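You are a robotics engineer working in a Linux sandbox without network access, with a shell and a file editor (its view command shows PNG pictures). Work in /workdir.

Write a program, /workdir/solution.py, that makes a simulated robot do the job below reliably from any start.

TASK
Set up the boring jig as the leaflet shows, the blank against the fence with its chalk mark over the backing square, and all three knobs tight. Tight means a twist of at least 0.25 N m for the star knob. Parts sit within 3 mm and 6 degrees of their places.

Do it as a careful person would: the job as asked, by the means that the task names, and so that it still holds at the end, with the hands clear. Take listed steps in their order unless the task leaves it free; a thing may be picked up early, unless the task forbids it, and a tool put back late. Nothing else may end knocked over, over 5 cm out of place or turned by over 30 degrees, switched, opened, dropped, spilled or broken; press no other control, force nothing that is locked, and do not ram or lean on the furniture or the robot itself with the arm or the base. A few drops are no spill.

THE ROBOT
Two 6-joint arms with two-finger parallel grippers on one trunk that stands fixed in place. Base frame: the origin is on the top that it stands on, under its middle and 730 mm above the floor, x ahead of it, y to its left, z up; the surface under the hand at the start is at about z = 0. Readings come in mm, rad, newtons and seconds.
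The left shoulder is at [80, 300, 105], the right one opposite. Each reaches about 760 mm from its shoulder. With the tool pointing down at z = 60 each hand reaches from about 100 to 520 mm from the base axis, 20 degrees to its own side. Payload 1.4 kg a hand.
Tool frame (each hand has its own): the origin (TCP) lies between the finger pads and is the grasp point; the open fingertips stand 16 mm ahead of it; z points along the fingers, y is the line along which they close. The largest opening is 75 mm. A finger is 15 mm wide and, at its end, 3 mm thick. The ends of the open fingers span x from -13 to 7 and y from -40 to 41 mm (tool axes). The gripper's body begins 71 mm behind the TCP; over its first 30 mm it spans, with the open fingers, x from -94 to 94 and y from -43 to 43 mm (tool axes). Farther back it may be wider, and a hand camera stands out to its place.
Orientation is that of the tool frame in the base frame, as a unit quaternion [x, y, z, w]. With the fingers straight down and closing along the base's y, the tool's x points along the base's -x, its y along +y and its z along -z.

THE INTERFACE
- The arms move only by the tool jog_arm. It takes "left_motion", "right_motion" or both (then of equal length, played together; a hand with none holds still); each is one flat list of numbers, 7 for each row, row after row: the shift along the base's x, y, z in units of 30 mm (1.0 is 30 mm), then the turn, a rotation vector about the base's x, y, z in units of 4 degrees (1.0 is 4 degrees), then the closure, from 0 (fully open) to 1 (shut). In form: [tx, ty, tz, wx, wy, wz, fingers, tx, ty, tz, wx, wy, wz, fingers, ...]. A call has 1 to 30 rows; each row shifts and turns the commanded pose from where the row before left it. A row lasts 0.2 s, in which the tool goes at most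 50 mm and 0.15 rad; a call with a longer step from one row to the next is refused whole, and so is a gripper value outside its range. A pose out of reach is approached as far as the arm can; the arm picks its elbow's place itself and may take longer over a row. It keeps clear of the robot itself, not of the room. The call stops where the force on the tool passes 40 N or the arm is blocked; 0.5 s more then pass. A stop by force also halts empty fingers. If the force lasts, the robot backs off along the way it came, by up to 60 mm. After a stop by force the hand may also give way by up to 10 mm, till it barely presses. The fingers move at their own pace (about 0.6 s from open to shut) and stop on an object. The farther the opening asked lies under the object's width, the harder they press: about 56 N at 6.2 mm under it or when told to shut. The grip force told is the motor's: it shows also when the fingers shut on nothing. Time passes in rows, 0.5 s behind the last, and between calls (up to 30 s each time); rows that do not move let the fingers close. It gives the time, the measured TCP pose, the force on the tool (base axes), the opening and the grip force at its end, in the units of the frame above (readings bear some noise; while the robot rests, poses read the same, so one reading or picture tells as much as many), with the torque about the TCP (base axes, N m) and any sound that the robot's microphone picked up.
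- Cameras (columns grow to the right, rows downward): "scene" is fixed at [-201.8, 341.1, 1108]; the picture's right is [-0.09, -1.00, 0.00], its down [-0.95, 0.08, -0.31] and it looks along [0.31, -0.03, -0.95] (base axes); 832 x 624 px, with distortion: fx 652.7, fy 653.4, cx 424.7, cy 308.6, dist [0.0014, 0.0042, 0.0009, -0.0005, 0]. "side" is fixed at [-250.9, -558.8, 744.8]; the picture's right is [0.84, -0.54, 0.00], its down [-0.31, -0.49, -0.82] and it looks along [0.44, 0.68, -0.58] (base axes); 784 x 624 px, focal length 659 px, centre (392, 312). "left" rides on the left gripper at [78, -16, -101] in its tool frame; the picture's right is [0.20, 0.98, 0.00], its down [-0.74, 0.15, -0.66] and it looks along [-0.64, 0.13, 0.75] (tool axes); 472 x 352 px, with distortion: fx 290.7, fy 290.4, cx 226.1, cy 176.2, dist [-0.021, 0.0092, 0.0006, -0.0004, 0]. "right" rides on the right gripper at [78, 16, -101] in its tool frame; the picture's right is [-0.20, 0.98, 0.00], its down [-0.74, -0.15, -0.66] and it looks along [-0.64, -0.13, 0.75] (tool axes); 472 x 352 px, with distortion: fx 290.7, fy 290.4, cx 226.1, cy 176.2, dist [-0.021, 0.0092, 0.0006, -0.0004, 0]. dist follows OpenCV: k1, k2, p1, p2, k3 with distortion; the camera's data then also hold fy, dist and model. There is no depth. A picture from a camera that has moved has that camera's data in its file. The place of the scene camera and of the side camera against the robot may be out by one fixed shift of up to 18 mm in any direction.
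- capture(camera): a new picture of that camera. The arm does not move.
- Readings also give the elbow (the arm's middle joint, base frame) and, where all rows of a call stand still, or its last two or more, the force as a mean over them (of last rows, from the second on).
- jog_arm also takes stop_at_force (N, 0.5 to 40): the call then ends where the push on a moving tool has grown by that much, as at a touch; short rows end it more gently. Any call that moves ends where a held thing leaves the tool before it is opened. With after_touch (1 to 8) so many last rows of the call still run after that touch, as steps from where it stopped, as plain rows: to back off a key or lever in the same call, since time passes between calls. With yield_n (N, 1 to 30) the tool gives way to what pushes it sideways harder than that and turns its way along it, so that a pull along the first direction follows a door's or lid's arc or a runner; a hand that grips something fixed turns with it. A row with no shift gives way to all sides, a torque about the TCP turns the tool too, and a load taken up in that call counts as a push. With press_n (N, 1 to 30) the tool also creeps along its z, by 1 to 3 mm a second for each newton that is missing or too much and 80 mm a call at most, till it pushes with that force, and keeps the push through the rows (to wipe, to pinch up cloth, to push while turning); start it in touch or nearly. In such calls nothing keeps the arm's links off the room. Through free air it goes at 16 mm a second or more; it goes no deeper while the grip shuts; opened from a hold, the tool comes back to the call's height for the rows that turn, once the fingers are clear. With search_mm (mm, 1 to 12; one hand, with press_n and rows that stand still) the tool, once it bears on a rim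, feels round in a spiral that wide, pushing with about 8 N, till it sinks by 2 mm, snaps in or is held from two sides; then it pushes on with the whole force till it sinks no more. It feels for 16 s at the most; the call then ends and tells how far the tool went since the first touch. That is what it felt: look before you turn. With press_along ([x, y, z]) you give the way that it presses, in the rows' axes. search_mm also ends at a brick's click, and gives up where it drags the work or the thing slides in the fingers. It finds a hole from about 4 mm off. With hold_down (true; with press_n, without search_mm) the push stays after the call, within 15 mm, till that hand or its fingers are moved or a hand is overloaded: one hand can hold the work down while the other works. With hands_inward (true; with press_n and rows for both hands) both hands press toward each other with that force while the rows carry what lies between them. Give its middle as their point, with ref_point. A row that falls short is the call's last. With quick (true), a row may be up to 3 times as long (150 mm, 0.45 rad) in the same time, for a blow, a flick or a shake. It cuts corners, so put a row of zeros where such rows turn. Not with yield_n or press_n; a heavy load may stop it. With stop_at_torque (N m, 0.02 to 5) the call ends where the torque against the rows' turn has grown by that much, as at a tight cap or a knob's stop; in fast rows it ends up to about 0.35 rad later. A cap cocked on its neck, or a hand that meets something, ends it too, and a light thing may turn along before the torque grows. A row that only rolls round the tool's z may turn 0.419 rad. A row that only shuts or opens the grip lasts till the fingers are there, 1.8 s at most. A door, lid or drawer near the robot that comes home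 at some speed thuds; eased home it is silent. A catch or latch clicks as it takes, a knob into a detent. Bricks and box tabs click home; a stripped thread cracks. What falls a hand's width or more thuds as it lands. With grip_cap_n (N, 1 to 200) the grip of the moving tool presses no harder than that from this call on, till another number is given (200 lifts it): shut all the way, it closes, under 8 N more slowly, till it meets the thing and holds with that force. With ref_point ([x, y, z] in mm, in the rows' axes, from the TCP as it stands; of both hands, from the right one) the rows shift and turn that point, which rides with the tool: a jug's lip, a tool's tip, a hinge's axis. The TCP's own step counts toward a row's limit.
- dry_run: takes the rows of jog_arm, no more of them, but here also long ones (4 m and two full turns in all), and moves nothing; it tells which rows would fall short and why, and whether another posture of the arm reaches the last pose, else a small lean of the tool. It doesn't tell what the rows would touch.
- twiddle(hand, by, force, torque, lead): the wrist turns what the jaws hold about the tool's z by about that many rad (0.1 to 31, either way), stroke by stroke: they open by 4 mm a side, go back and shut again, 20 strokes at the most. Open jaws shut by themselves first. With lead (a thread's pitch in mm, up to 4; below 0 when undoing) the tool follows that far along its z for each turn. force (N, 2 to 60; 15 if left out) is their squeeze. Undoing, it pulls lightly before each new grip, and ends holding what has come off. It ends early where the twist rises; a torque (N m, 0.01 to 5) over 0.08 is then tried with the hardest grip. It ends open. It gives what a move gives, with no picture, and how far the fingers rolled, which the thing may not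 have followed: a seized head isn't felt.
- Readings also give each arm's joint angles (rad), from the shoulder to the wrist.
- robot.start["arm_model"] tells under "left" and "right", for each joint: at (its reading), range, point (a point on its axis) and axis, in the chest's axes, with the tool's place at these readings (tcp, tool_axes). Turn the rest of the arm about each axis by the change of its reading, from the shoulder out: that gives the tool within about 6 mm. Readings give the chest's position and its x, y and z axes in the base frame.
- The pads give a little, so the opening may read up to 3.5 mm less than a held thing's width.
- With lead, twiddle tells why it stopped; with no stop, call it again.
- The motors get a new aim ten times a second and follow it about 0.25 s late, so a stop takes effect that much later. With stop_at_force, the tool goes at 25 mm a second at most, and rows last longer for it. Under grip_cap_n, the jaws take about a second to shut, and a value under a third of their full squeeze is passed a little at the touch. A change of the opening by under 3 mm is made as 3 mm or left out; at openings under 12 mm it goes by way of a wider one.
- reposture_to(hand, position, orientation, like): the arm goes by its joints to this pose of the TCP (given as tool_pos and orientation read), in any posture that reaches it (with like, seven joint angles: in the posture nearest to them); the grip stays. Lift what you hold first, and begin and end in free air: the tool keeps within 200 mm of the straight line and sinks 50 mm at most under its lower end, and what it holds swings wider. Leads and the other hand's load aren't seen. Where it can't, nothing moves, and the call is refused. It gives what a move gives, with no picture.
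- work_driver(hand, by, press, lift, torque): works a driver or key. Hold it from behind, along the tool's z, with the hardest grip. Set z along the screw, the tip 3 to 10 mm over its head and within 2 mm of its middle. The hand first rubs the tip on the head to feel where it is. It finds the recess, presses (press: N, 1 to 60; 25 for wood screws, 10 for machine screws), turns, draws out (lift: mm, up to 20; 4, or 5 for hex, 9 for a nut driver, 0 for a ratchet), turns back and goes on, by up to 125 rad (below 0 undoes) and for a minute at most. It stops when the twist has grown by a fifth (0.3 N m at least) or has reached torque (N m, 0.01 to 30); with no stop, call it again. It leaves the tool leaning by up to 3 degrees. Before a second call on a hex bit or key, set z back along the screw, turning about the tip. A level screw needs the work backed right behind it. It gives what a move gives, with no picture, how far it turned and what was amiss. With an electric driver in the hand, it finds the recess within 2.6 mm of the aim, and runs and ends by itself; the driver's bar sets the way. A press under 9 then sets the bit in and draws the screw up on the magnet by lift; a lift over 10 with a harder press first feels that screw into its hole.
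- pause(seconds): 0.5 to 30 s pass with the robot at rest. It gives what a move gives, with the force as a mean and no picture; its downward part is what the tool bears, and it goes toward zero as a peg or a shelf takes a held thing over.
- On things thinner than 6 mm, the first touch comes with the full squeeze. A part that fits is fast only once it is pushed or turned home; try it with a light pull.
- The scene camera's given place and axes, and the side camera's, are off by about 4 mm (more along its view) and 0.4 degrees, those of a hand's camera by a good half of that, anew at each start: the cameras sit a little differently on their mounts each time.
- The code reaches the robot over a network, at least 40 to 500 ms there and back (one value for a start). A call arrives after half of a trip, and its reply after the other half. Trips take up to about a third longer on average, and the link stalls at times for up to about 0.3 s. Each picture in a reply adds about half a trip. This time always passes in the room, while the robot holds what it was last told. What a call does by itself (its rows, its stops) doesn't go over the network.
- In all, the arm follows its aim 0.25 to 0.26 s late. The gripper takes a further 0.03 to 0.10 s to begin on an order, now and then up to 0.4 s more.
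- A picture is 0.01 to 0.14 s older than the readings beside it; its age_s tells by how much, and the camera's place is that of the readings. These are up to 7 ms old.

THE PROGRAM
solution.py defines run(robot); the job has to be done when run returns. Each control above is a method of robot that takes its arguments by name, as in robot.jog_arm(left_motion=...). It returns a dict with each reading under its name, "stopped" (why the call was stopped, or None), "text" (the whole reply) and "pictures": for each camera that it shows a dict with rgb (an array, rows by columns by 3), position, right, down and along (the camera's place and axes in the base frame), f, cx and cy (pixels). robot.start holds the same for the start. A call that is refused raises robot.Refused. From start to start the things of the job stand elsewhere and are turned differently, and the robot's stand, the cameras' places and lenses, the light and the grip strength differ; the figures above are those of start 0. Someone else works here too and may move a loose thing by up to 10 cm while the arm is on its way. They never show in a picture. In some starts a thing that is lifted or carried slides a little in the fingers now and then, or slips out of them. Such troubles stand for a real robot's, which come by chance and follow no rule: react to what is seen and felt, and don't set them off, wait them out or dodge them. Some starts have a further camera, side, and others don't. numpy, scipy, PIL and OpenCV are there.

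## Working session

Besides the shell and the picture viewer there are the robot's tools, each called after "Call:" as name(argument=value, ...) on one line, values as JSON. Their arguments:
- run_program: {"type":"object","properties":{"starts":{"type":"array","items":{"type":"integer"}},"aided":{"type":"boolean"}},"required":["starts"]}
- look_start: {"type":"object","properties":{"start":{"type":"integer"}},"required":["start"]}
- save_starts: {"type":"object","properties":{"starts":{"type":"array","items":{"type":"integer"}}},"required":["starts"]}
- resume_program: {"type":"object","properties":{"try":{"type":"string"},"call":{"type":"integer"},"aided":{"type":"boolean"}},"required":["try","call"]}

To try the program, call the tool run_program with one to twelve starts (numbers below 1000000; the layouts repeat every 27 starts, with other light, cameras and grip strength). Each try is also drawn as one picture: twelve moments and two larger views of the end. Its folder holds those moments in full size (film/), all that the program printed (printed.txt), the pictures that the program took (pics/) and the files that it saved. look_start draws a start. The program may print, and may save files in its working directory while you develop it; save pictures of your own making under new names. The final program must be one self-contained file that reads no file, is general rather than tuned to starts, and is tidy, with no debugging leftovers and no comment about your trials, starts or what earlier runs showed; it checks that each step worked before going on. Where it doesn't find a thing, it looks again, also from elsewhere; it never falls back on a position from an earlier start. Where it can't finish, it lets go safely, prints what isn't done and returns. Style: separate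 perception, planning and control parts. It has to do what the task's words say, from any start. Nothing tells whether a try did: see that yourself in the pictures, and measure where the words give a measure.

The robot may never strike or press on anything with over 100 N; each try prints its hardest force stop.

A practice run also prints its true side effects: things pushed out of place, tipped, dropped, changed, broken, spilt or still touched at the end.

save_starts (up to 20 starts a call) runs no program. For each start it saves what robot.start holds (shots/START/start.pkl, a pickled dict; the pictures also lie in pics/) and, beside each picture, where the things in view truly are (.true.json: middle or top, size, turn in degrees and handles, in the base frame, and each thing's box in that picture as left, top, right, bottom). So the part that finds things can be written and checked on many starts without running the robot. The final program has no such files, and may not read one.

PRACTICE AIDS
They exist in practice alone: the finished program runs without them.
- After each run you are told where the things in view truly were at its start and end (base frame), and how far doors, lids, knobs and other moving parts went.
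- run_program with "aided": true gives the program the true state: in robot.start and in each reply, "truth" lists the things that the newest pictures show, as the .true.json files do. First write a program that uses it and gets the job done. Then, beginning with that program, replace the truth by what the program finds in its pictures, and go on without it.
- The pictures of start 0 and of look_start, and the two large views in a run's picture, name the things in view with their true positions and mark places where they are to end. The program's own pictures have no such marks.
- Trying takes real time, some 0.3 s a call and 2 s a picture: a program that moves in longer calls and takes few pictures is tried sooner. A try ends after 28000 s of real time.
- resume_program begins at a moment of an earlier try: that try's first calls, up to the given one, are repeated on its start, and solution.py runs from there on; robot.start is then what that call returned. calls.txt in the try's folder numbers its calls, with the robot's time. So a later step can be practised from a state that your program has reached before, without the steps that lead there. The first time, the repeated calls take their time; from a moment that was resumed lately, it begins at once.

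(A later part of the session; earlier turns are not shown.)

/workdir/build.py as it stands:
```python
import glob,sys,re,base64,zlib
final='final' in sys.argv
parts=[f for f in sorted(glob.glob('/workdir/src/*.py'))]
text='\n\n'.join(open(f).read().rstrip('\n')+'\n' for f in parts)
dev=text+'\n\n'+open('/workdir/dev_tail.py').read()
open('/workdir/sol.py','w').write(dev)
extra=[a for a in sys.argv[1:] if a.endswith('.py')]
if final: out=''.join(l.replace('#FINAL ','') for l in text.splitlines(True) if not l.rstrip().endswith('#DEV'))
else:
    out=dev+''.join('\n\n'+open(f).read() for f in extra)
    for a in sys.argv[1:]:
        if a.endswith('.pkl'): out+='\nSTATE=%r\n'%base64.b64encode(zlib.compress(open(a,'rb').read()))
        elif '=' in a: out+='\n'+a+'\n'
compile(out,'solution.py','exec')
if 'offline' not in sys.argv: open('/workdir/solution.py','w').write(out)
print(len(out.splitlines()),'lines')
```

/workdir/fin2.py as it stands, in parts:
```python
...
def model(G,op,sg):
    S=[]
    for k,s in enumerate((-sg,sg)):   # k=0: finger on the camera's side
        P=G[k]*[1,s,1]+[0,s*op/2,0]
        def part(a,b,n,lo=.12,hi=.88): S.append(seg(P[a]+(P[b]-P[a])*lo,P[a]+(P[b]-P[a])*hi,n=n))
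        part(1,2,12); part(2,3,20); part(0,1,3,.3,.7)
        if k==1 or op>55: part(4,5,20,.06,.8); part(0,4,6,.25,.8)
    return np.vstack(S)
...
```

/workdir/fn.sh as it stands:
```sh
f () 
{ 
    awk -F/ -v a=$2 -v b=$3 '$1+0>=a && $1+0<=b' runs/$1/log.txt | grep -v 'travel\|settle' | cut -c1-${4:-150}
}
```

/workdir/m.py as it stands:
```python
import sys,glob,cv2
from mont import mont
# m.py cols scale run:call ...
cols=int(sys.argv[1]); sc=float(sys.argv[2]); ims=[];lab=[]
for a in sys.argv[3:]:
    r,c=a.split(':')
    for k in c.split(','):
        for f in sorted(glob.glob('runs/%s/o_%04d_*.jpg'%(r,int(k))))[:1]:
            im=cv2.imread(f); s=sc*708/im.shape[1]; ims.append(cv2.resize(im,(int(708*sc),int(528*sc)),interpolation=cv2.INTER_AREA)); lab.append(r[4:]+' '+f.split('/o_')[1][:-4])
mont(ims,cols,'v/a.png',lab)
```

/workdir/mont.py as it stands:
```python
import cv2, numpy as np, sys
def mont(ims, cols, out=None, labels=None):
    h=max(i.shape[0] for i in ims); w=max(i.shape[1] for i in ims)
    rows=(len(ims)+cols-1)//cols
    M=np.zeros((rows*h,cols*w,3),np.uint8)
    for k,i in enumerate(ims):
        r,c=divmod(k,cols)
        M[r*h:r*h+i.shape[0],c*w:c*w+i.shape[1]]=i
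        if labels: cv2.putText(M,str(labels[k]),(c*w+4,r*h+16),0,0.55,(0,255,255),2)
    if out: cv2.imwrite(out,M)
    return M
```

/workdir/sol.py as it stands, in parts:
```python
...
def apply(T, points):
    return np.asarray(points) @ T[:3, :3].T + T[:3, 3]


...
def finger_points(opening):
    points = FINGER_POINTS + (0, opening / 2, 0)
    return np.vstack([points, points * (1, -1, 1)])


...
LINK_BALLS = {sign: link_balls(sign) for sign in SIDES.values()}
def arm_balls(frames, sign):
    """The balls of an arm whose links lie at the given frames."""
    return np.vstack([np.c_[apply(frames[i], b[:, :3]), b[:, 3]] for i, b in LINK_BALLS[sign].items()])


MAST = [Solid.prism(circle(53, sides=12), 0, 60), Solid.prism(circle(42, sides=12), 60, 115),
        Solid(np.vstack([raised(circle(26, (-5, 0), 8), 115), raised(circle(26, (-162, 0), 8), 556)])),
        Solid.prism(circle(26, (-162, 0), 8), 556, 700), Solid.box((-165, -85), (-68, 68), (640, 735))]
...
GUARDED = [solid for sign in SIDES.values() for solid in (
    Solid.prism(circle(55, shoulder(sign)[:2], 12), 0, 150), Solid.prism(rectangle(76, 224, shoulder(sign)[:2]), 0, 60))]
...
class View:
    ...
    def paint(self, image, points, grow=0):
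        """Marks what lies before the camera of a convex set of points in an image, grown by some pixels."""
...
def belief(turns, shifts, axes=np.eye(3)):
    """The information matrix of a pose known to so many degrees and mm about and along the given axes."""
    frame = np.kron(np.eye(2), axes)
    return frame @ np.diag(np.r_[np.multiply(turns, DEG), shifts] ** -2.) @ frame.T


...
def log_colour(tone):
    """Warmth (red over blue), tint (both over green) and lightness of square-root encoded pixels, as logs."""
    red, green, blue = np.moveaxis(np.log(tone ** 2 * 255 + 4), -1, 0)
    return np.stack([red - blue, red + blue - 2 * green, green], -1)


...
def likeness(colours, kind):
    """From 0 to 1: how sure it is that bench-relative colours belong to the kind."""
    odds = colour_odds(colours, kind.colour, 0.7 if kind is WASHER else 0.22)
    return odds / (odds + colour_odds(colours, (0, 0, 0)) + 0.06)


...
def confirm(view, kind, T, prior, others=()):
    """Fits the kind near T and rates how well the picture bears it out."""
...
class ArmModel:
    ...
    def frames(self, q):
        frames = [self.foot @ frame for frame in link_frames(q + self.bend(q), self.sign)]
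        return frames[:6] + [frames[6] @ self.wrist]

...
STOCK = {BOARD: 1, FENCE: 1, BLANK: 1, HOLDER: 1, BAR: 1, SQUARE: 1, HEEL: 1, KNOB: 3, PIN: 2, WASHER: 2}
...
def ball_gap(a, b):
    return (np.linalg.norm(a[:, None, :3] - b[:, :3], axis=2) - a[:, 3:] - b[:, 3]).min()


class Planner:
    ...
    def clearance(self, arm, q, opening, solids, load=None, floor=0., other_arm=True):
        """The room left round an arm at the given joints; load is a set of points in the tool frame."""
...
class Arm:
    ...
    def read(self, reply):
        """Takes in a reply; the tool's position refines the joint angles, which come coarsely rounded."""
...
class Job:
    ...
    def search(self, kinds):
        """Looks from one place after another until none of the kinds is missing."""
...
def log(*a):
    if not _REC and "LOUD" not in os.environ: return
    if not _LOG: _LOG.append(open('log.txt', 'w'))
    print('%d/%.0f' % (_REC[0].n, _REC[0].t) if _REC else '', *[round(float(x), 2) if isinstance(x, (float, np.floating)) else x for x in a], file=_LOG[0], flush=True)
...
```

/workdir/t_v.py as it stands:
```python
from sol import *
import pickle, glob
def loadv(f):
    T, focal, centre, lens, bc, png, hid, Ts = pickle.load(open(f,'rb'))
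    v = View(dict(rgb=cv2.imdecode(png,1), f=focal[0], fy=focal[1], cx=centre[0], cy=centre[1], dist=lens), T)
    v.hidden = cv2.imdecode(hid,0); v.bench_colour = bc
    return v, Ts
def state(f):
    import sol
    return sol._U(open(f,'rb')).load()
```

View /workdir/v/a.png

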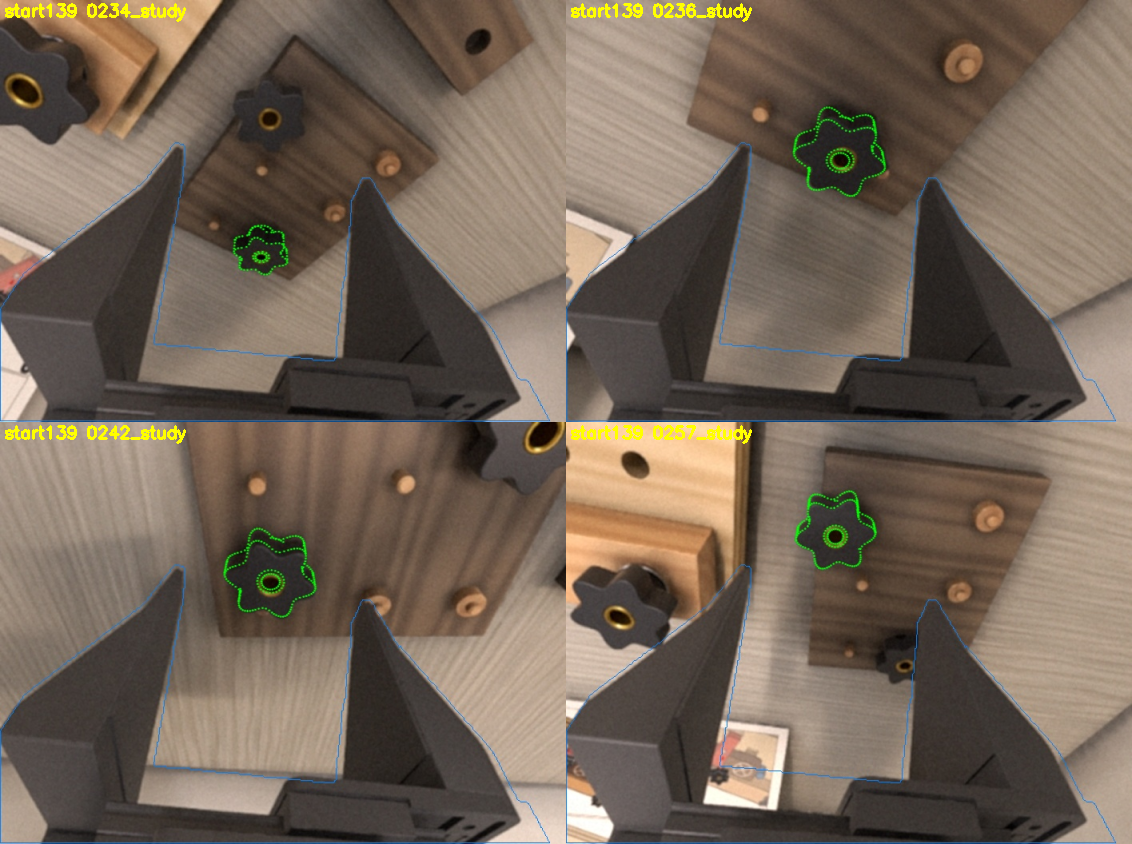

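```bash
cd /workdir && python3 build.py offline >/dev/null; cat > t_col.py <<'E'
from t_v import *
import re,sys
def cols(v,kind,T):
    inside=np.zeros_like(v.hidden)
    for s in kind.shape.solids: v.paint(inside,apply(T,s.corners))
    ring=(cv2.dilate(inside,np.ones((13,13),np.uint8))>cv2.dilate(inside,np.ones((3,3),np.uint8)))&(v.hidden==0)
    inside=(cv2.erode(inside,np.ones((3,3),np.uint8))>0)&(v.hidden==0)
    a=log_colour(v.tone[inside])-v.bench_colour; b=log_colour(v.tone[ring])-v.bench_colour
    return np.median(a,0),np.median(b,0),likeness(a,kind).mean(),likeness(b,kind).mean()
names={k.name:k for k in STOCK}
for r in sys.argv[2:]:
    L=open('runs/%s/log.txt'%r).read().split('\n')
    for f in sorted(glob.glob('runs/%s/v_*_study.pkl'%r)):
        c=int(f.split('v_')[1][:4]); l=[x for x in L if x.startswith('%d/'%c) and 'examine' in x]
        if not l: continue
        name=re.search(r'examine (.*?) \[',l[0]).group(1)
        if sys.argv[1] not in name: continue
        v,Ts=loadv(f); a,b,la,lb=cols(v,names[name],Ts[0])
        print(r[9:],c,'bench',v.bench_colour,'in',a,'ring',b,'%.2f %.2f'%(la,lb),'z%.0f'%Ts[0][2,3])
E
python3 t_col.py knob 024_start139 024_start153 024_start137 | head -40
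```

```text
139 145 bench [ 0.25 -0.01  5.01] in [-0.13  0.07 -1.15] ring [-0.05  0.02 -0.55] 0.44 0.26 z10
139 147 bench [ 0.24 -0.01  5.07] in [-0.13  0.07 -1.31] ring [-0.07  0.02 -0.46] 0.42 0.17 z10
139 234 bench [ 0.25 -0.01  4.96] in [-0.04  0.05 -1.32] ring [ 0.15  0.02 -0.93] 0.54 0.23 z24
139 236 bench [ 0.25 -0.02  4.94] in [-0.15  0.08 -1.31] ring [ 0.09  0.04 -0.92] 0.34 0.37 z24
139 238 bench [ 0.26 -0.02  4.93] in [-0.14  0.08 -1.17] ring [ 0.11  0.05 -0.84] 0.38 0.36 z27
139 240 bench [ 0.23 -0.    4.94] in [-0.1   0.06 -1.23] ring [ 0.14  0.03 -0.92] 0.56 0.31 z26
139 242 bench [ 0.25 -0.01  5.07] in [-0.12  0.08 -1.3 ] ring [ 0.14  0.04 -0.91] 0.44 0.33 z26
139 244 bench [ 0.25 -0.01  5.  ] in [-0.14  0.08 -1.33] ring [ 0.11  0.04 -0.95] 0.37 0.42 z24
139 246 bench [ 0.26 -0.02  4.94] in [-0.15  0.09 -1.17] ring [ 0.1   0.05 -0.83] 0.36 0.38 z26
139 248 bench [ 0.25 -0.01  5.  ] in [-0.14  0.08 -1.14] ring [ 0.12  0.05 -0.84] 0.43 0.34 z26
139 250 bench [ 0.25 -0.02  5.02] in [-0.16  0.08 -1.16] ring [ 0.09  0.04 -0.85] 0.33 0.42 z24
139 252 bench [ 0.25 -0.01  5.04] in [-0.13  0.07 -1.13] ring [ 0.11  0.04 -0.87] 0.44 0.38 z24
139 257 bench [ 0.25 -0.02  5.06] in [-0.14  0.08 -1.13] ring [ 0.08  0.03 -0.83] 0.39 0.25 z27
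139 259 bench [ 0.25 -0.01  5.  ] in [-0.04  0.05 -1.31] ring [ 0.17  0.02 -1.01] 0.53 0.27 z25
139 261 bench [ 0.25 -0.02  4.94] in [-0.11  0.08 -1.29] ring [ 0.1   0.03 -0.98] 0.43 0.34 z25
139 263 bench [ 0.25 -0.02  4.93] in [-0.13  0.08 -1.16] ring [ 0.11  0.04 -0.83] 0.42 0.32 z27
139 265 bench [ 0.25 -0.01  5.07] in [-0.13  0.08 -1.19] ring [ 0.12  0.04 -0.85] 0.44 0.36 z27
153 237 bench [ 0.3  -0.02  5.  ] in [-0.09  0.07 -0.99] ring [-0.01  0.01 -0.32] 0.62 0.08 z8
153 239 bench [ 0.3  -0.02  5.03] in [-0.08  0.07 -1.14] ring [-0.01  0.01 -0.42] 0.66 0.15 z9
153 326 bench [ 0.33 -0.04  4.92] in [-0.12  0.09 -0.93] ring [ 0.15  0.04 -0.78] 0.47 0.22 z25
153 328 bench [ 0.33 -0.04  5.01] in [-0.11  0.09 -1.04] ring [ 0.17  0.04 -0.81] 0.51 0.22 z25
153 635 bench [ 0.33 -0.03  4.9 ] in [-0.1   0.07 -0.91] ring [-0.03  0.01 -0.36] 0.48 0.08 z13
153 637 bench [ 0.32 -0.03  4.94] in [-0.09  0.07 -0.96] ring [-0.03  0.02 -0.42] 0.55 0.12 z11
153 654 bench [ 0.29 -0.02  5.24] in [-0.09  0.07 -1.19] ring [ 0.28 -0.07 -0.35] 0.55 0.01 z48
153 656 bench [ 0.27 -0.02  5.22] in [-0.04  0.06 -1.47] ring [ 0.28 -0.07 -0.46] 0.53 0.01 z48
137 149 bench [ 0.3  -0.08  5.05] in [-0.11  0.06 -1.06] ring [ 0.17  0.04 -0.87] 0.60 0.24 z25
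137 151 bench [ 0.29 -0.07  5.01] in [-0.09  0.06 -1.25] ring [ 0.19  0.03 -0.88] 0.64 0.23 z25
137 229 bench [ 0.25 -0.06  5.08] in [-0.03  0.03 -1.12] ring [ 0.1  -0.02 -0.62] 0.74 0.10 z10
137 231 bench [ 0.33 -0.08  4.87] in [-0.11  0.06 -1.12] ring [-0.01  0.02 -0.28] 0.48 0.10 z12
137 248 bench [ 0.29 -0.07  4.98] in [-0.11  0.07 -0.92] ring [ 0.32 -0.09 -0.07] 0.47 0.00 z48
137 250 bench [ 0.26 -0.05  5.24] in [-0.08  0.05 -1.27] ring [ 0.32 -0.09 -0.34] 0.57 0.00 z49
137 468 bench [ 0.31 -0.08  5.02] in [-0.12  0.08 -0.95] ring [ 0.17  0.03 -0.68] 0.52 0.09 z24
137 470 bench [ 0.29 -0.07  5.03] in [-0.1   0.06 -1.22] ring [ 0.18  0.03 -0.9 ] 0.63 0.24 z25
```

```bash
cd /workdir && cat > t_col2.py <<'E'
from t_v import *
import re,sys,collections
from t_col import cols
names={k.name:k for k in STOCK}; D=collections.defaultdict(list)
for r in sorted(glob.glob('runs/02[34]_*')):
    L=open(r+'/log.txt').read().split('\n')
    for f in sorted(glob.glob(r+'/v_*_study.pkl')):
        c=int(f.split('v_')[1][:4]); l=[x for x in L if x.startswith('%d/'%c) and 'examine' in x]
        if not l: continue
        name=re.search(r'examine (.*?) \[',l[0]).group(1); k=names[name]
        v,Ts=loadv(f); s=confirm(v,k,Ts[0],belief((.1,)*3,(.3,)*3))
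        if s.support<0.45: continue
        a,b,la,lb=cols(v,k,Ts[0]); D[name].append((f,np.r_[a,b,s.contrast,s.support]))
pickle.dump(D,open('v/cols.pkl','wb'))
for n,l in D.items():
    A=np.array([x[1] for x in l]); print(n,len(A),'model',names[n].colour,'\n   med',np.nanmedian(A[:,:3],0),'5%',np.nanpercentile(A[:,:3],5,0),'95%',np.nanpercentile(A[:,:3],95,0),'contrast',np.percentile(A[:,6],[0,5,25,50]),'support',np.percentile(A[:,7],[5,50]))
E
sed -i 's/^names={k.name:k for k in STOCK}$/names={k.name:k for k in STOCK}\nif __name__!="__main__": sys.argv=[""]/' t_col.py; python3 t_col2.py 2>&1 | grep -v Warn
```

```text
fence 69 model (0.45, -0.05, 0.03) 
   med [ 0.42 -0.05  0.01] 5% [ 0.36 -0.06 -0.39] 95% [ 0.52 -0.03  0.36] contrast [0.39 0.53 0.79 0.83] support [0.49 0.71]
backing square 54 model (0.46, -0.06, -0.17) 
   med [ 0.48 -0.06 -0.33] 5% [ 0.43 -0.09 -0.67] 95% [ 0.56 -0.04 -0.16] contrast [0.27 0.3  0.38 0.83] support [0.49 0.6 ]
washer 72 model (-0.11, 0.045, -0.1) 
   med [-0.09  0.05 -0.21] 5% [-0.16  0.03 -0.47] 95% [-0.06  0.06  0.04] contrast [0.37 0.4  0.46 0.5 ] support [0.56 0.73]
star knob 136 model (0, 0.04, -1.15) 
   med [-0.1   0.06 -1.13] 5% [-0.14  0.03 -1.44] 95% [-0.01  0.08 -0.89] contrast [0.1  0.27 0.37 0.45] support [0.47 0.63]
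stop pin 48 model (-0.8, 0.1, -0.4) 
   med [-1.    0.07 -0.47] 5% [-1.1   0.03 -0.96] 95% [-0.78  0.11 -0.3 ] contrast [0.56 0.64 0.69 0.74] support [0.46 0.53]
heel block 33 model (0.21, -0.07, 0.25) 
   med [ 0.26 -0.09  0.09] 5% [ 0.18 -0.11 -0.19] 95% [ 0.34 -0.07  0.24] contrast [0.26 0.31 0.72 0.78] support [0.51 0.63]
blank 46 model (0.27, 0.11, -0.55) 
   med [ 0.35  0.1  -0.7 ] 5% [ 0.25  0.08 -0.96] 95% [ 0.41  0.11 -0.57] contrast [0.61 0.62 0.66 0.69] support [0.53 0.65]
clamp bar 42 model (0.85, 0.8, -0.68) 
   med [ 0.95  0.84 -0.92] 5% [ 0.68  0.72 -1.13] 95% [ 1.04  0.88 -0.76] contrast [0.54 0.71 0.83 0.85] support [0.57 0.73]
```

```bash
cd /workdir && . fn.sh; f 024_start146 425 520 130 | grep -v "examine\|dry run" | head -64
```

```text
433/1022   base 0.57 0.7 274 [-0.58 -0.24  0.4   0.15 -0.07  0.16]
436/1030     creep [1.29 0.35 0.05] [-0.1 -1.1 -0.6]
437/1030     creep [0.9  0.13 0.17] [-3.5 -2.4  0.5]
438/1033     pushed -2.12 [-6.2  2.2  1.4]
442/1037   base 0.49 0.59 340 [ 0.16  0.46 -0.88  0.35 -0.28  0.21]
442/1037   seen blank 0.31 487 [0.01 0.69 0.07] free 0.66 [-2.87  0.67 -0.33] [ 0.2  -0.05  0.66]
442/1037 STEP clamp bar
444/1047   slid 1.41 0.82 0.85 1.0 [-0.32  0.65 -0.08]
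446/1047  plan left 35 5.71 43 False 0.0 [-85. -48.   7.]
448/1053   slid 0.85 0.61 0.54 1.0 [ 0.   -1.1   0.32]
451/1060     creep [-0.05  0.77 -1.99] [0.2 0.  0.6]
452/1060     creep [ 0.01 -0.08 -0.57] [ 0.7 -0.6  0.6]
453/1062     gripped 27.4 28 57.6
457/1072   in hand 0.57 182 [-0.22  0.06 -0.83] [ 0.11 -0.46  0.01]
457/1072   or slid 0.71 180 [-0.24  0.05 -1.06] [ 0.15  0.22 -0.18]
458/1074     lower [-1.18 -1.03 17.95] [-0.1  0.1  0. ]
464/1082   slid 1.32 0.77 0.87 0.99 [ -1.19  -1.79 -17.79]
465/1082  plan left 0 1.55 37 True 21.0 [ 35. -35.  29.]
467/1086   slid 1.34 0.78 0.82 1.0 [0.16 0.61 0.2 ]
471/1095     creep [ 1.82  1.82 -3.69] [ 0.6 -0.8  0. ]
472/1096     creep [-0.37 -0.07 -1.87] [ 1.3 -0.9  1.8]
473/1097     creep [-0.47 -0.3  -0.14] [ 2.3 -1.   3.3]
474/1098     gripped 27.4 28 57.9
477/1104   base 0.66 0.82 459 [ 0.33 -0.17  0.74  0.13 -0.01  0.62]
477/1104   in hand 0.74 165 [-0.48  0.15  0.26] [-0.08 -0.01 -0.18]
479/1111     gauge [-1.12 -0.02 -0.17] [-0.3 -0.1  2.1]
482/1114   base 0.67 0.81 459 [-0.42 -0.6   0.01  0.09  0.02  0.37]
483/1118     peck (0, 0, 0) [-1.35  0.59 -0.46] [-0.1  0.   3.4]
487/1126     peck (0, 0, 0) [-0.9  -0.34 -0.53] [-1.4  0.8  2.5]
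491/1134     peck (0.9, 0, 0) [-2.36  0.18 -0.32] [-0.2 -0.2  4.1]
495/1142     peck (-0.9, 0, 0) [-1.96  0.08 -0.4 ] [ 0.4 -0.2  4. ]
498/1145   base 0.66 0.81 258 [ 0.04  0.51  0.05  0.16 -0.01  0.36]
498/1145   in hand 0.73 172 [-0.02  0.05  0.07] [-0.14 -0.1  -0.05]
500/1151     gauge [-1.8   0.16 -0.22] [0.3 0.9 2.6]
504/1156   base 0.66 0.8 473 [ 0.34 -0.03  0.12  0.15 -0.05  0.43]
507/1165     peck (0, 0, 0) [-1.95  0.33 -0.56] [-0.9  0.1  3.1]
511/1173     peck (0, 0.9, 0) [-2.29  0.47 -0.67] [-0.9  0.7  4.3]
515/1181     peck (0, -0.9, 0) [-3.1   0.85 -0.6 ] [0.2 0.5 3.6]
519/1189     peck (0, 0, 1) [-2.62  0.8  -0.51] [1.9 1.2 4.9]
```

```bash
cd /workdir && . fn.sh; f 024_start146 412 440 130 | grep -v "examine\|dry run"; for r in runs/02[34]_*; do echo -n "$r "; grep -h "pushed\|seen blank" $r/log.txt | tail -2 | cut -d' ' -f2- | tr -s ' ' | tr '\n' ' ' | cut -c1-170; echo; done; ls runs/024_start146/o_04[1-4]*
```

```text
412/998     lower [0.33 0.06 5.37] [-0.2 -1.1  0.1]
413/1000     lower [ 0.26 -0.05 -0.4 ] [-1.1  0.6  3.2]
414/1001     onward [-1.84  2.04 -0.58] [-0.5  1.1 -4.9]
415/1002     onward [-4.25  0.86 -0.59] [-1.6 -1.3 -0.4]
416/1004     onward [-4.7  -0.15  0.08] [-5.1 -3.  -2.6]
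417/1005     onward [-4.63  0.06  2.34] [-1.2 -1.3  3.3]
433/1022   base 0.57 0.7 274 [-0.58 -0.24  0.4   0.15 -0.07  0.16]
436/1030     creep [1.29 0.35 0.05] [-0.1 -1.1 -0.6]
437/1030     creep [0.9  0.13 0.17] [-3.5 -2.4  0.5]
438/1033     pushed -2.12 [-6.2  2.2  1.4]
runs/023_start109 
runs/023_start111  pushed 1.84 [-3.1 -0.4 -0.4]  seen blank 0.72 250 [-0.06 -0.03 -0.44] free 0.75 [-0.03 0.19 -0.87] [0.41 0.2 0.22] 

runs/023_start113  pushed 1.71 [-2.6 -1.8 -0.1]  seen blank 0.58 393 [-0.14 -0.13 -0.65] free 0.63 [ 0.11 0.33 -1.41] [ 0.27 -0.3 0.29] 

runs/023_start114  pushed 0.06 [-6.5 2. -0.7]  seen blank 0.56 469 [-0.07 0.22 -0.38] free 0.6 [ 0.22 0.21 -0.61] [ 0.71 -1.15 0.55] 

runs/023_start120  pushed 0.77 [-2.1 -2. -0.3]  seen blank 0.78 252 [-0.41 -1.07 0.41] free 0.81 [-0.51 -1.48 0.94] [ 0.05 0.28 -0.11] 

runs/023_start121 
runs/023_start132  pushed 1.09 [-4.2 0.6 0.1]  seen blank 0.82 260 [-0.48 -0.81 0.25] free 0.82 [-0.48 -0.95 0.44] [-0.03 -0.18 -0.05] 

runs/023_start134 
runs/024_start135  pushed -0.16 [-0.8 1.3 -0.4]  seen blank 0.37 255 [-1.47 -0.68 -0.04] free 0.45 [-1.7 -2.58 2.56] [-0.61 -1.82 -0.5 ] 

runs/024_start136  pushed 2.31 [-1.3 -1.4 -0.1]  seen blank 0.78 442 [ 0.09 -0.52 -0.41] free 0.78 [ 0.12 -0.49 -0.52] [-0.11 0.09 -0.15] 

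runs/024_start137  pushed 1.52 [-1.9 -0.3 0.3]  seen blank 0.82 256 [-0.39 -0.76 0.3 ] free 0.84 [-0.43 -1.1 0.72] [-0.01 0.11 -0.07] 

runs/024_start139 
runs/024_start142  pushed 1.69 [-1.3 -0.4 -0.2]  seen blank 0.56 257 [-0.14 -0.22 0.22] free 0.59 [ 0.42 -3.9 5.78] [-1.51 -1.95 0.27] 

runs/024_start145  pushed 2.12 [-3.2 -1.9 0.4]  seen blank 0.57 426 [ 0.06 -0.91 -0.49] free 0.61 [ 0.17 -0.87 -0.79] [ 0.21 -0.72 0.12] 

runs/024_start146  pushed -2.12 [-6.2 2.2 1.4]  seen blank 0.31 487 [0.01 0.69 0.07] free 0.66 [-2.87 0.67 -0.33] [ 0.2 -0.05 0.66] 

runs/024_start148  pushed 2.16 [-3.7 -4.9 -2.3]  seen blank 0.67 446 [ 0.4 -0.67 -0.54] free 0.65 [ 0.48 -0.63 -0.73] [-0.03 -0.35 0.01] 

runs/024_start149  pushed 2.83 [-1.3 -2.4 0.1]  seen blank 0.74 399 [ 0.58 0.45 -0.16] free 0.74 [ 0.61 0.5 -0.26] [ 0.03 -0.03 0.28] 

runs/024_start153  pushed -0.24 [-2.8 0.4 0.7]  seen blank 0.67 463 [-0.89 0.17 -0.16] free 0.67 [-0.87 0.2 -0.23] [-0.01 -0.24 1.09] 

runs/024_start155  pushed 1.88 [-1.4 -2.6 -0.5]  seen blank 0.77 457 [ 0.06 -0.57 -0.53] free 0.78 [ 0.13 -0.5 -0.76] [ 0.07 -0.06 0.04] 

runs/024_start158  pushed 0.7 [-1.8 -0.7 -0.1]  seen blank 0.67 257 [-1.47 -0.07 -0.13] free 0.74 [-1.3 -1.84 2.49] [-0.78 -0.37 -0.21] 

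runs/024_start146/o_0410_sight.jpg
runs/024_start146/o_0442_check.jpg
runs/024_start146/o_0444_study.jpg
runs/024_start146/o_0448_study.jpg
```

```bash
cd /workdir && . fn.sh; awk -F/ '$1+0>=453 && $1+0<=460' runs/024_start146/log.txt | cut -c1-150;  awk -F/ '$1+0>=477 && $1+0<=496' runs/024_start146/log.txt | cut -c1-130; sed -n '455,460p' runs/024_start146/calls.txt | cut -c1-200; grep -n "def in_place" src/1_geometry.py;  python3 m.py 2 0.8 024_start146:457,482
```

```text
453/1062     gripped 27.4 28 57.6
456/1072     travel 34 [ 2.54  1.44 -5.03]
457/1072   in hand 0.57 182 [-0.22  0.06 -0.83] [ 0.11 -0.46  0.01]
457/1072   or slid 0.71 180 [-0.24  0.05 -1.06] [ 0.15  0.22 -0.18]
458/1074     lower [-1.18 -1.03 17.95] [-0.1  0.1  0. ]
477/1104   base 0.66 0.82 459 [ 0.33 -0.17  0.74  0.13 -0.01  0.62]
477/1104   in hand 0.74 165 [-0.48  0.15  0.26] [-0.08 -0.01 -0.18]
479/1111     gauge [-1.12 -0.02 -0.17] [-0.3 -0.1  2.1]
481/1114     settle [ 0.62  0.28 -1.69] [-0.58 -0.4   1.5  -1.5  -0.42 -0.82]
482/1114   base 0.67 0.81 459 [-0.42 -0.6   0.01  0.09  0.02  0.37]
483/1118     peck (0, 0, 0) [-1.35  0.59 -0.46] [-0.1  0.   3.4]
485/1121     settle [ 0.98 -0.14 -2.86] [-0.62 -0.52  1.5  -1.5  -0.39 -0.78]
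486/1123     settle [ 0.82 -0.03 -3.  ] [-0.69 -0.55  1.5  -1.5  -0.46 -0.85]
487/1126     peck (0, 0, 0) [-0.9  -0.34 -0.53] [-1.4  0.8  2.5]
489/1129     settle [ 1.38 -0.1  -2.25] [-0.71 -0.51  1.5  -1.5  -0.45 -0.86]
490/1131     settle [ 2.46 -0.2  -1.64] [-0.8  -0.48  1.5  -1.5  -0.53 -0.93]
491/1134     peck (0.9, 0, 0) [-2.36  0.18 -0.32] [-0.2 -0.2  4.1]
493/1137     settle [ 1.39 -0.53 -2.36] [-0.82 -0.45  1.5  -1.5  -0.53 -1.01]
494/1139     settle [ 1.49 -0.02 -2.39] [-0.75 -0.48  1.5  -1.5  -0.48 -0.94]
495/1142     peck (-0.9, 0, 0) [-1.96  0.08 -0.4 ] [ 0.4 -0.2  4. ]
455 1070.5 s jog_arm
456 1072.0 s jog_arm
457 1072.3 s capture
458 1074.5 s jog_arm
459 1075.4 s jog_arm
460 1076.8 s jog_arm
73:def in_place(A, B, mm=2.6, degrees=4.):
```

View /workdir/v/a.png

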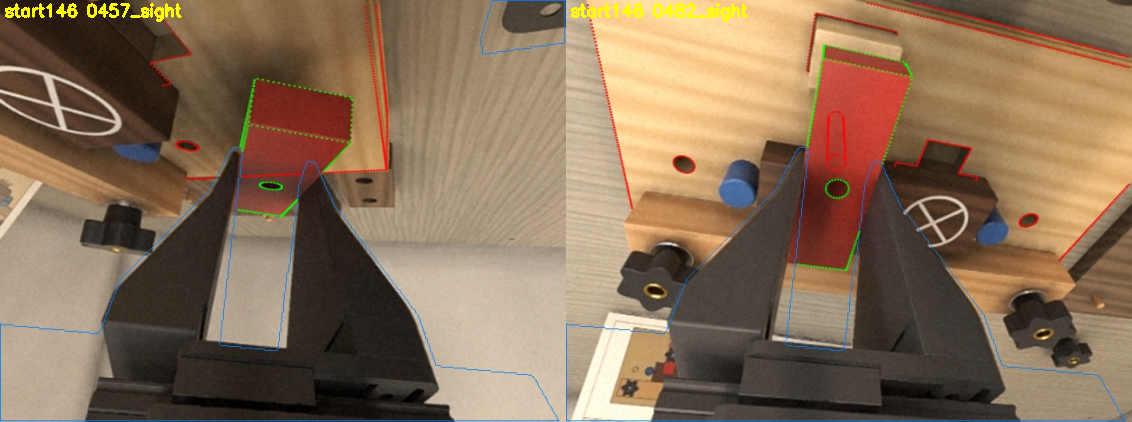

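```bash
cd /workdir && ls runs/024_start146/state_0[4-8]* | tr '\n' ' '; cat > t_g.py <<'E'
from t_v import *
import sys
for f in sys.argv[1:]:
    d=state(f); h=d['hands']; plan=d.get('plan'); 
    if plan is None: continue
    arm=plan.arm; fr=arm.model.frames(arm.joints); sp=arm_balls(fr,arm.sign); up=len(LINK_BALLS[arm.sign][1])
    hand=np.c_[apply(fr[6],finger_points(arm.opening)),np.zeros(len(finger_points(1)))]
    cam=sp[-len(LINK_BALLS[arm.sign][6]):]
    print(f[5:],plan.step.kind.name[:6],arm.side[0],'q',arm.joints,'trim',np.degrees(arm.trim).round(1),'aim-read',(arm.aim-arm.read_pose)[:3,3].round(1),'gap %.0f'%ball_gap(cam,sp[:up]),'guard %.0f'%h.planner.clearance(arm,arm.joints,arm.opening,GUARDED+MAST,floor=-100,other_arm=False))
E
python3 t_g.py runs/024_start146/state_0[4-8]*
```

```text
runs/024_start146/state_0407.pkl runs/024_start146/state_0442.pkl runs/024_start146/state_0456.pkl runs/024_start146/state_0476.pkl runs/024_start146/state_0497.pkl runs/024_start146/state_0534.pkl runs/024_start146/state_0563.pkl runs/024_start146/state_0602.pkl runs/024_start146/state_0625.pkl runs/024_start146/state_0650.pkl runs/024_start146/state_0687.pkl runs/024_start146/state_0716.pkl runs/024_start146/state_0755.pkl runs/024_start146/state_0777.pkl runs/024_start146/state_0802.pkl runs/024_start146/state_0836.pkl runs/024_start146/state_0847.pkl 024_start146/state_0407.pkl blank l q [ 0.22 -0.44  2.27  1.27  1.58 -1.19] trim [ 0.   0.1  0.1 -0.2 -0.  -0.7] aim-read [ 0.7 -0.  -0.2] gap 91 guard 32
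024_start146/state_0456.pkl clamp  l q [-0.29 -0.96  2.57  1.04  1.99  0.6 ] trim [ 0.3 -0.6  0.8 -1.   0.4 -0. ] aim-read [ 2.5  1.4 -5. ] gap 23 guard -4
024_start146/state_0476.pkl clamp  l q [ 0.23 -0.38  2.17  1.32  1.58  0.19] trim [-0.6 -0.4  1.5 -1.5 -0.4 -0.8] aim-read [ 0.5  1.  -8.4] gap 22 guard 22
024_start146/state_0497.pkl clamp  l q [ 0.24 -0.39  2.18  1.34  1.57  0.19] trim [-0.8 -0.5  1.5 -1.5 -0.5 -1. ] aim-read [ 1.5  1.5 -7.4] gap 20 guard 20
024_start146/state_0534.pkl clamp  l q [ 0.23 -0.38  2.17  1.34  1.57  0.18] trim [-1.1 -0.1  1.5 -1.5 -0.6 -1.4] aim-read [ 3.6  1.5 -8.2] gap 20 guard 20
024_start146/state_0563.pkl clamp  l q [ 0.23 -0.38  2.17  1.34  1.57  0.18] trim [-1.4  0.2  1.5 -1.5 -0.5 -1.5] aim-read [ 4.9  2.4 -8.1] gap 20 guard 20
024_start146/state_0602.pkl clamp  l q [-0.77 -0.37  2.34  1.16  1.58  0.24] trim [-0.9  0.8  1.1 -1.5 -0.7 -0.9] aim-read [ 6.5  1.6 -6.9] gap 13 guard 13
024_start146/state_0625.pkl clamp  l q [ 0.26 -0.35  2.16  1.35  1.58  0.23] trim [-0.   0.4  1.4 -1.5 -0.5 -0.4] aim-read [ 5.3  1.9 -7.7] gap 25 guard 25
024_start146/state_0650.pkl clamp  l q [ 0.23 -0.36  2.16  1.35  1.58  0.21] trim [-1.5  0.4  1.3 -1.5 -0.6 -1.5] aim-read [ 5.6  3.  -7.4] gap 23 guard 23
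024_start146/state_0687.pkl clamp  l q [ 0.24 -0.35  2.16  1.34  1.58  0.21] trim [-1.5  0.1  1.4 -1.5 -0.6 -1.5] aim-read [ 4.1  4.3 -6.7] gap 23 guard 23
024_start146/state_0716.pkl clamp  l q [ 0.24 -0.35  2.16  1.34  1.58  0.21] trim [-1.5 -0.3  1.5 -1.5 -0.6 -1.5] aim-read [ 4.7  5.3 -6.4] gap 23 guard 23
024_start146/state_0755.pkl clamp  l q [-0.79 -0.4   2.36  1.18  1.58  0.24] trim [-1.4  0.2  0.9 -1.5 -0.8 -1.5] aim-read [ 3.9  6.8 -6. ] gap 9 guard 9
024_start146/state_0777.pkl clamp  l q [ 0.21 -0.16  2.07  1.42  1.53  0.17] trim [-1.5  0.3  1.  -1.5 -0.5 -1.5] aim-read [ 2.3  6.4 -6.1] gap 27 guard 27
024_start146/state_0802.pkl clamp  l q [ 0.2  -0.17  2.09  1.43  1.53  0.17] trim [-1.5 -0.   1.5 -1.5 -0.3 -1.5] aim-read [ 2.6  6.9 -7.2] gap 26 guard 26
024_start146/state_0847.pkl star k l q [ 0.24 -0.38  2.14  1.36  1.58  0.19] trim [-0.1 -0.1 -0.1 -0.  -0.  -0.2] aim-read [0.8 0.3 0.6] gap 24 guard 24
```

```bash
cd /workdir && cat > t_tr.py <<'E'
import glob,re,numpy as np,sys
for r in sorted(glob.glob('runs/%s_*'%sys.argv[1])):
    L=open(r+'/log.txt').read().split('\n'); T=[];S=[]
    for l in L:
        m=re.match(r'(\d+)/\d+ +travel \d+ \[(.*)\]',l)
        if m: T.append((int(m.group(1)),np.linalg.norm(np.array(m.group(2).split(),float))))
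        m=re.match(r'(\d+)/\d+ +settle \[(.*)\] \[(.*)\]',l)
        if m: S.append((int(m.group(1)),np.abs(np.array(m.group(3).split(),float)).max()))
    T=np.array(T);S=np.array(S)
    print(r[9:],'travel',np.percentile(T[:,1],[50,90,100]).round(1),'big',[(int(c),round(d)) for c,d in T if d>4.5][:12],'trim',np.percentile(S[:,1],[50,90,100]).round(1),'sat',[int(c) for c,d in S if d>1.45][::8][:8],'adrift',[l.split('/')[0] for l in L if 'adrift' in l])
E
python3 t_tr.py 024 | cut -c1-330
```

```text
start135 travel [ 1.5  2.5 12.1] big [(57, 5), (478, 12)] trim [0.6 1.5 1.5] sat [379, 418, 450] adrift ['387', '400', '430', '459', '478']
start136 travel [1.4 3.8 8.6] big [(233, 9), (267, 8), (674, 6), (676, 7), (685, 7), (703, 5), (715, 5)] trim [0.6 0.9 1.3] sat [] adrift ['106', '110', '115', '120', '125', '132', '136', '141', '146', '151', '156', '161', '166', '179', '189']
start137 travel [1.4 2.5 5.2] big [(82, 5)] trim [0.4 0.7 0.8] sat [] adrift []
start139 travel [1.2 2.4 5.9] big [(81, 6)] trim [0.3 0.6 0.6] sat [] adrift []
start142 travel [ 1.3  2.6 13.3] big [(103, 6), (174, 13)] trim [0.4 0.8 1.2] sat [] adrift ['174']
start145 travel [1.5 3.7 6.8] big [(142, 7), (444, 5), (673, 5)] trim [0.5 1.  1.5] sat [600] adrift []
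start146 travel [ 1.5  9.6 10.9] big [(456, 6), (463, 8), (466, 9), (476, 8), (534, 9), (563, 10), (602, 10), (611, 10), (614, 11), (625, 10), (650, 10), (687, 9)] trim [1.5 1.5 1.5] sat [469, 494, 514, 530, 551, 572, 588, 631] adrift ['823']
start148 travel [1.4 2.5 8.3] big [(140, 8), (318, 5), (591, 6)] trim [0.6 1.1 1.4] sat [] adrift []
start149 travel [1.3 2.4 7.5] big [(65, 8)] trim [0.4 1.  1.2] sat [] adrift []
start153 travel [1.4 2.9 5.2] big [(87, 5), (170, 5), (264, 5), (516, 5)] trim [0.7 0.9 1.1] sat [] adrift []
start155 travel [1.5 2.8 5.1] big [(62, 5)] trim [0.6 1.  1.4] sat [] adrift ['537']
start158 travel [1.4 3.3 4.7] big [(95, 5), (160, 5)] trim [0.6 1.  1.2] sat [] adrift []
```

```bash
cd /workdir && . fn.sh; awk -F/ '$1+0>=100 && $1+0<=117' runs/024_start136/log.txt | cut -c1-140; python3 t_g.py runs/024_start136/state_01* runs/024_start136/state_02[0-7]*; echo; awk -F/ '$1+0>=352 && $1+0<=392' runs/024_start135/log.txt | grep -v "examine\|base" | cut -c1-140;  python3 t_g.py runs/024_start135/state_03[3-9]* runs/024_start135/state_04*
```

```text
100/238     creep [-0.23  0.24  0.31] [4.2 2.8 1. ]
101/240     gripped 39.6 40 53.4
103/245     travel 7 [ 1.75  1.63 -0.1 ]
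104/245   base 0.84 0.87 313 [-0.57  0.02  0.09  0.11 -0.09  0.1 ]
104/245   in hand 0.34 198 [ 0.2  -0.21  0.19] [0.04 0.52 0.13]
104/245   or slid 0.41 195 [4.27 0.17 7.29] [ 0.1   2.02 -0.18]
105/249     settle [ 0.32  1.43 -9.83] [-0.1   0.22 -0.35 -0.12 -0.14  0.07]
106/251     settle [ 0.41  1.15 -9.62] [-0.12  0.7  -0.16 -0.39 -0.33 -0.04]
106/251    adrift [  1.93   2.93 -13.04] [-0.2 -0.2  6.6]
107/252    rested [ 0.7  -0.12 -0.77]
108/252   base 0.84 0.87 319 [-0.2  -0.4   0.26  0.03 -0.09  0.07]
109/255     settle [ 0.23  0.65 -9.67] [0. 0. 0. 0. 0. 0.]
110/257     settle [ 0.61  0.05 -9.13] [ 0.03  0.6   0.33 -0.37 -0.04 -0.15]
110/257    adrift [  0.47   0.4  -14.27] [-3.7 -3.2  4.7]
111/258    rested [-0.39  0.52 -0.83]
112/261     peck (0, 0, 0) [-0.06 -0.82 12.42] [-1.  -1.9  8.8]
114/264     settle [ 1.3   1.75 -9.38] [0. 0. 0. 0. 0. 0.]
115/266     settle [ 1.6   1.35 -9.06] [ 0.09  0.6   0.47 -0.6   0.07 -0.08]
115/266    adrift [  1.69   1.97 -14.76] [-2.3 -2.3  4.8]
116/267    rested [-0.49  0.7  -0.82]
117/270     peck (0, 0, 0) [-2.26 -1.18 12.53] [-1.5 -2.2  9.7]
024_start136/state_0103.pkl fence r q [ 0.75  0.3   1.49  1.14  1.36 -0.8 ] trim [-0.1  0.2 -0.3 -0.1 -0.1  0.1] aim-read [ 1.7  1.6 -0.1] gap 158 guard 40
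024_start136/state_0129.pkl fence r q [ 0.74  0.26  1.55  1.09  1.34 -0.79] trim [0. 0. 0. 0. 0. 0.] aim-read [-0.5 -0.  -0.1] gap 160 guard 40
024_start136/state_0170.pkl fence r q [ 0.74  0.25  1.56  1.07  1.33 -0.8 ] trim [0. 0. 0. 0. 0. 0.] aim-read [ 0.1 -0.1  0.5] gap 162 guard 40
024_start136/state_0197.pkl fence r q [ 0.68  0.2   1.64  1.    1.24 -0.85] trim [-0.1  0.3  0.4  0.2  0.9 -0.3] aim-read [-0.3 -4.   0.3] gap 172 guard 40
024_start136/state_0233.pkl fence r q [ 0.5   0.51  1.47  0.9   1.21 -0.95] trim [-0.1 -0.4 -0.7 -0.2 -0.4 -0. ] aim-read [4.3 2.9 6.9] gap 208 guard 40
024_start136/state_0267.pkl fence r q [ 0.74  0.31  1.49  1.14  1.35 -0.8 ] trim [-0.1 -0.2 -0.9  0.4 -0.1 -0.3] aim-read [3.2 1.3 7.4] gap 157 guard 40

353/968     settle [ 2.11 -0.09  1.2 ] [ 0.61  0.27  0.24 -0.37  0.34 -0.06]
354/970     settle [ 1.07 -0.18  0.75] [ 0.4   0.42  0.13 -0.53  0.26 -0.2 ]
356/975     settle [-0.1  -0.04 -0.36] [ 0.42  0.44  0.12 -0.6   0.33 -0.25]
357/978     peck (0, 0, 0) [ 4.02 -2.07 -0.92] [-0.2  0.2  2.4]
359/981     settle [0.2  0.   1.32] [ 0.43  0.39  0.17 -0.64  0.34 -0.22]
360/983     settle [ 0.62 -0.42 -0.02] [ 0.43  0.36  0.12 -0.6   0.35 -0.24]
361/986     peck (0, 0, 0) [ 4.03 -1.3  -0.38] [-1.3 -1.1  3.8]
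363/990     settle [0.68 0.28 0.15] [ 0.45  0.39  0.13 -0.67  0.38 -0.24]
364/992     settle [ 0.31  0.24 -0.25] [ 0.42  0.38  0.15 -0.72  0.4  -0.26]
365/995     peck (0.9, 0, 0) [ 4.54 -2.43  0.42] [ 0.6 -0.5  3.1]
367/998     settle [ 0.18 -0.77 -0.42] [ 0.42  0.38  0.17 -0.76  0.43 -0.28]
368/1001     settle [ 0.6  -0.66 -0.17] [ 0.41  0.44  0.17 -0.8   0.37 -0.28]
369/1003     peck (-0.9, 0, 0) [-1.23  0.39 -2.26] [-3.9  0.6  4.8]
372/1007   in hand 0.39 67 [ 0.27 -0.    0.44] [-0.03  0.1   0.03]
372/1007   or slid 0.54 74 [-2.69  0.52  6.53] [-0.12  7.45  0.16]
374/1016     gauge [-1.75 -1.5  -1.33] [ 2.   3.4 -3.4]
376/1019     settle [ 0.54  0.8  -5.22] [ 0.45  0.53  0.16 -0.86  0.42 -0.27]
377/1022     settle [ 0.69  0.65 -3.75] [ 0.32  0.44  0.48 -1.18  0.31 -0.4 ]
379/1026     settle [ 0.18  0.64 -2.91] [ 0.14  0.35  0.74 -1.47  0.15 -0.61]
380/1029     settle [ 1.37  0.42 -1.97] [ 0.06  0.22  0.96 -1.5   0.08 -0.69]
381/1031     peck (0, 0, 0) [-2.29  0.53  0.37] [-0.4 -1.3 -0.4]
383/1034     settle [ 2.14  0.05 -5.85] [-0.08  0.25  1.08 -1.5   0.03 -0.79]
384/1037     settle [ 1.81 -1.11 -3.48] [-0.25  0.16  1.5  -1.5  -0.06 -0.94]
385/1040     peck (0, 0.9, 0) [-2.97  0.17  0.64] [0.1 0.1 0.4]
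387/1043     settle [ 4.09 -0.9  -7.6 ] [-0.28  0.13  1.5  -1.5  -0.03 -0.89]
387/1043    adrift [  4.45   0.2  -14.65] [-0.3 -1.3  0.3]
388/1044    rested [0.03 0.07 0.17]
389/1046     settle [0.98 0.31 0.98] [0. 0. 0. 0. 0. 0.]
390/1048     peck (0, -0.9, 0) [-1.09 -0.47 -0.73] [-0.2  0.   1. ]
392/1052     settle [ 0.51  0.98 -5.01] [-0.26 -0.13 -0.01 -0.16 -0.1  -0.2 ]
024_start135/state_0348.pkl stop p l q [ 0.73 -0.86  2.6   0.77  2.04  0.61] trim [ 0.6  0.3  0.2 -0.4  0.3 -0.1] aim-read [ 0.3 -0.3 -1.4] gap 58 guard 17
024_start135/state_0371.pkl stop p l q [ 0.71 -0.85  2.6   0.76  2.03  0.59] trim [ 0.5  0.5  0.2 -0.9  0.4 -0.3] aim-read [ 1.7 -1.9  0.1] gap 56 guard 15
024_start135/state_0409.pkl stop p l q [ 0.89 -0.95  2.65  0.79  2.23  0.69] trim [-0.  -0.2  0.9 -1.3 -0.  -0.3] aim-read [ 1.4 -0.4 -7.8] gap 62 guard 6
024_start135/state_0438.pkl stop p l q [ 0.98 -0.96  2.64  0.88  2.28  0.8 ] trim [ 0.3  0.1  0.8 -0.7  0.3  0.4] aim-read [-0.  -0.7 -6. ] gap 61 guard 6
024_start135/state_0479.pkl stop p l q [ 1.5  -0.98  2.6   1.16  2.4   1.11] trim [0. 0. 0. 0. 0. 0.] aim-read [-0.1 -0.1 -0. ] gap 53 guard -5
024_start135/state_0497.pkl stop p l q [ 0.62 -0.31  2.23  1.25  1.56 -1.7 ] trim [-0.  -0.2  0.1 -0.1  0.   0. ] aim-read [-0.5  0.5 -0.2] gap 108 guard 40
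```

```bash
cd /workdir && grep -h "in hand\|or slid" runs/024_start136/log.txt | awk -F/ '$1+0>=100 && $1+0<=280' | cut -c1-110; python3 m.py 2 0.8 024_start136:104,130,234,268
```

```text
104/245   in hand 0.34 198 [ 0.2  -0.21  0.19] [0.04 0.52 0.13]
104/245   or slid 0.41 195 [4.27 0.17 7.29] [ 0.1   2.02 -0.18]
130/291   in hand 0.25 190 [-0.2   0.03 -0.38] [ 0.05  0.47 -0.12]
130/291   or slid 0.35 202 [-0.26  0.21  7.49] [0.02 0.86 0.01]
171/365   in hand 0.25 192 [0.13 0.03 0.08] [ 0.03  0.72 -0.  ]
171/365   or slid 0.43 210 [-3.94  0.04  6.6 ] [ 0.13  6.33 -0.07]
198/413   in hand 0.27 221 [ 0.    0.06 -0.01] [0.07 0.16 0.11]
198/413   or slid 0.67 240 [6.12 0.12 5.57] [0.27 1.86 0.25]
234/479   in hand 0.8 222 [1.19 0.07 1.26] [-0.11  0.03 -0.03]
234/479   or slid 0.88 210 [3.79 0.11 0.  ] [-0.01 -0.27 -0.23]
268/554   in hand 0.42 191 [0.38 0.12 0.56] [-0.15  0.2  -0.17]
268/554   or slid 0.78 196 [0.87 0.09 4.61] [-0.05 -1.44  0.06]
```

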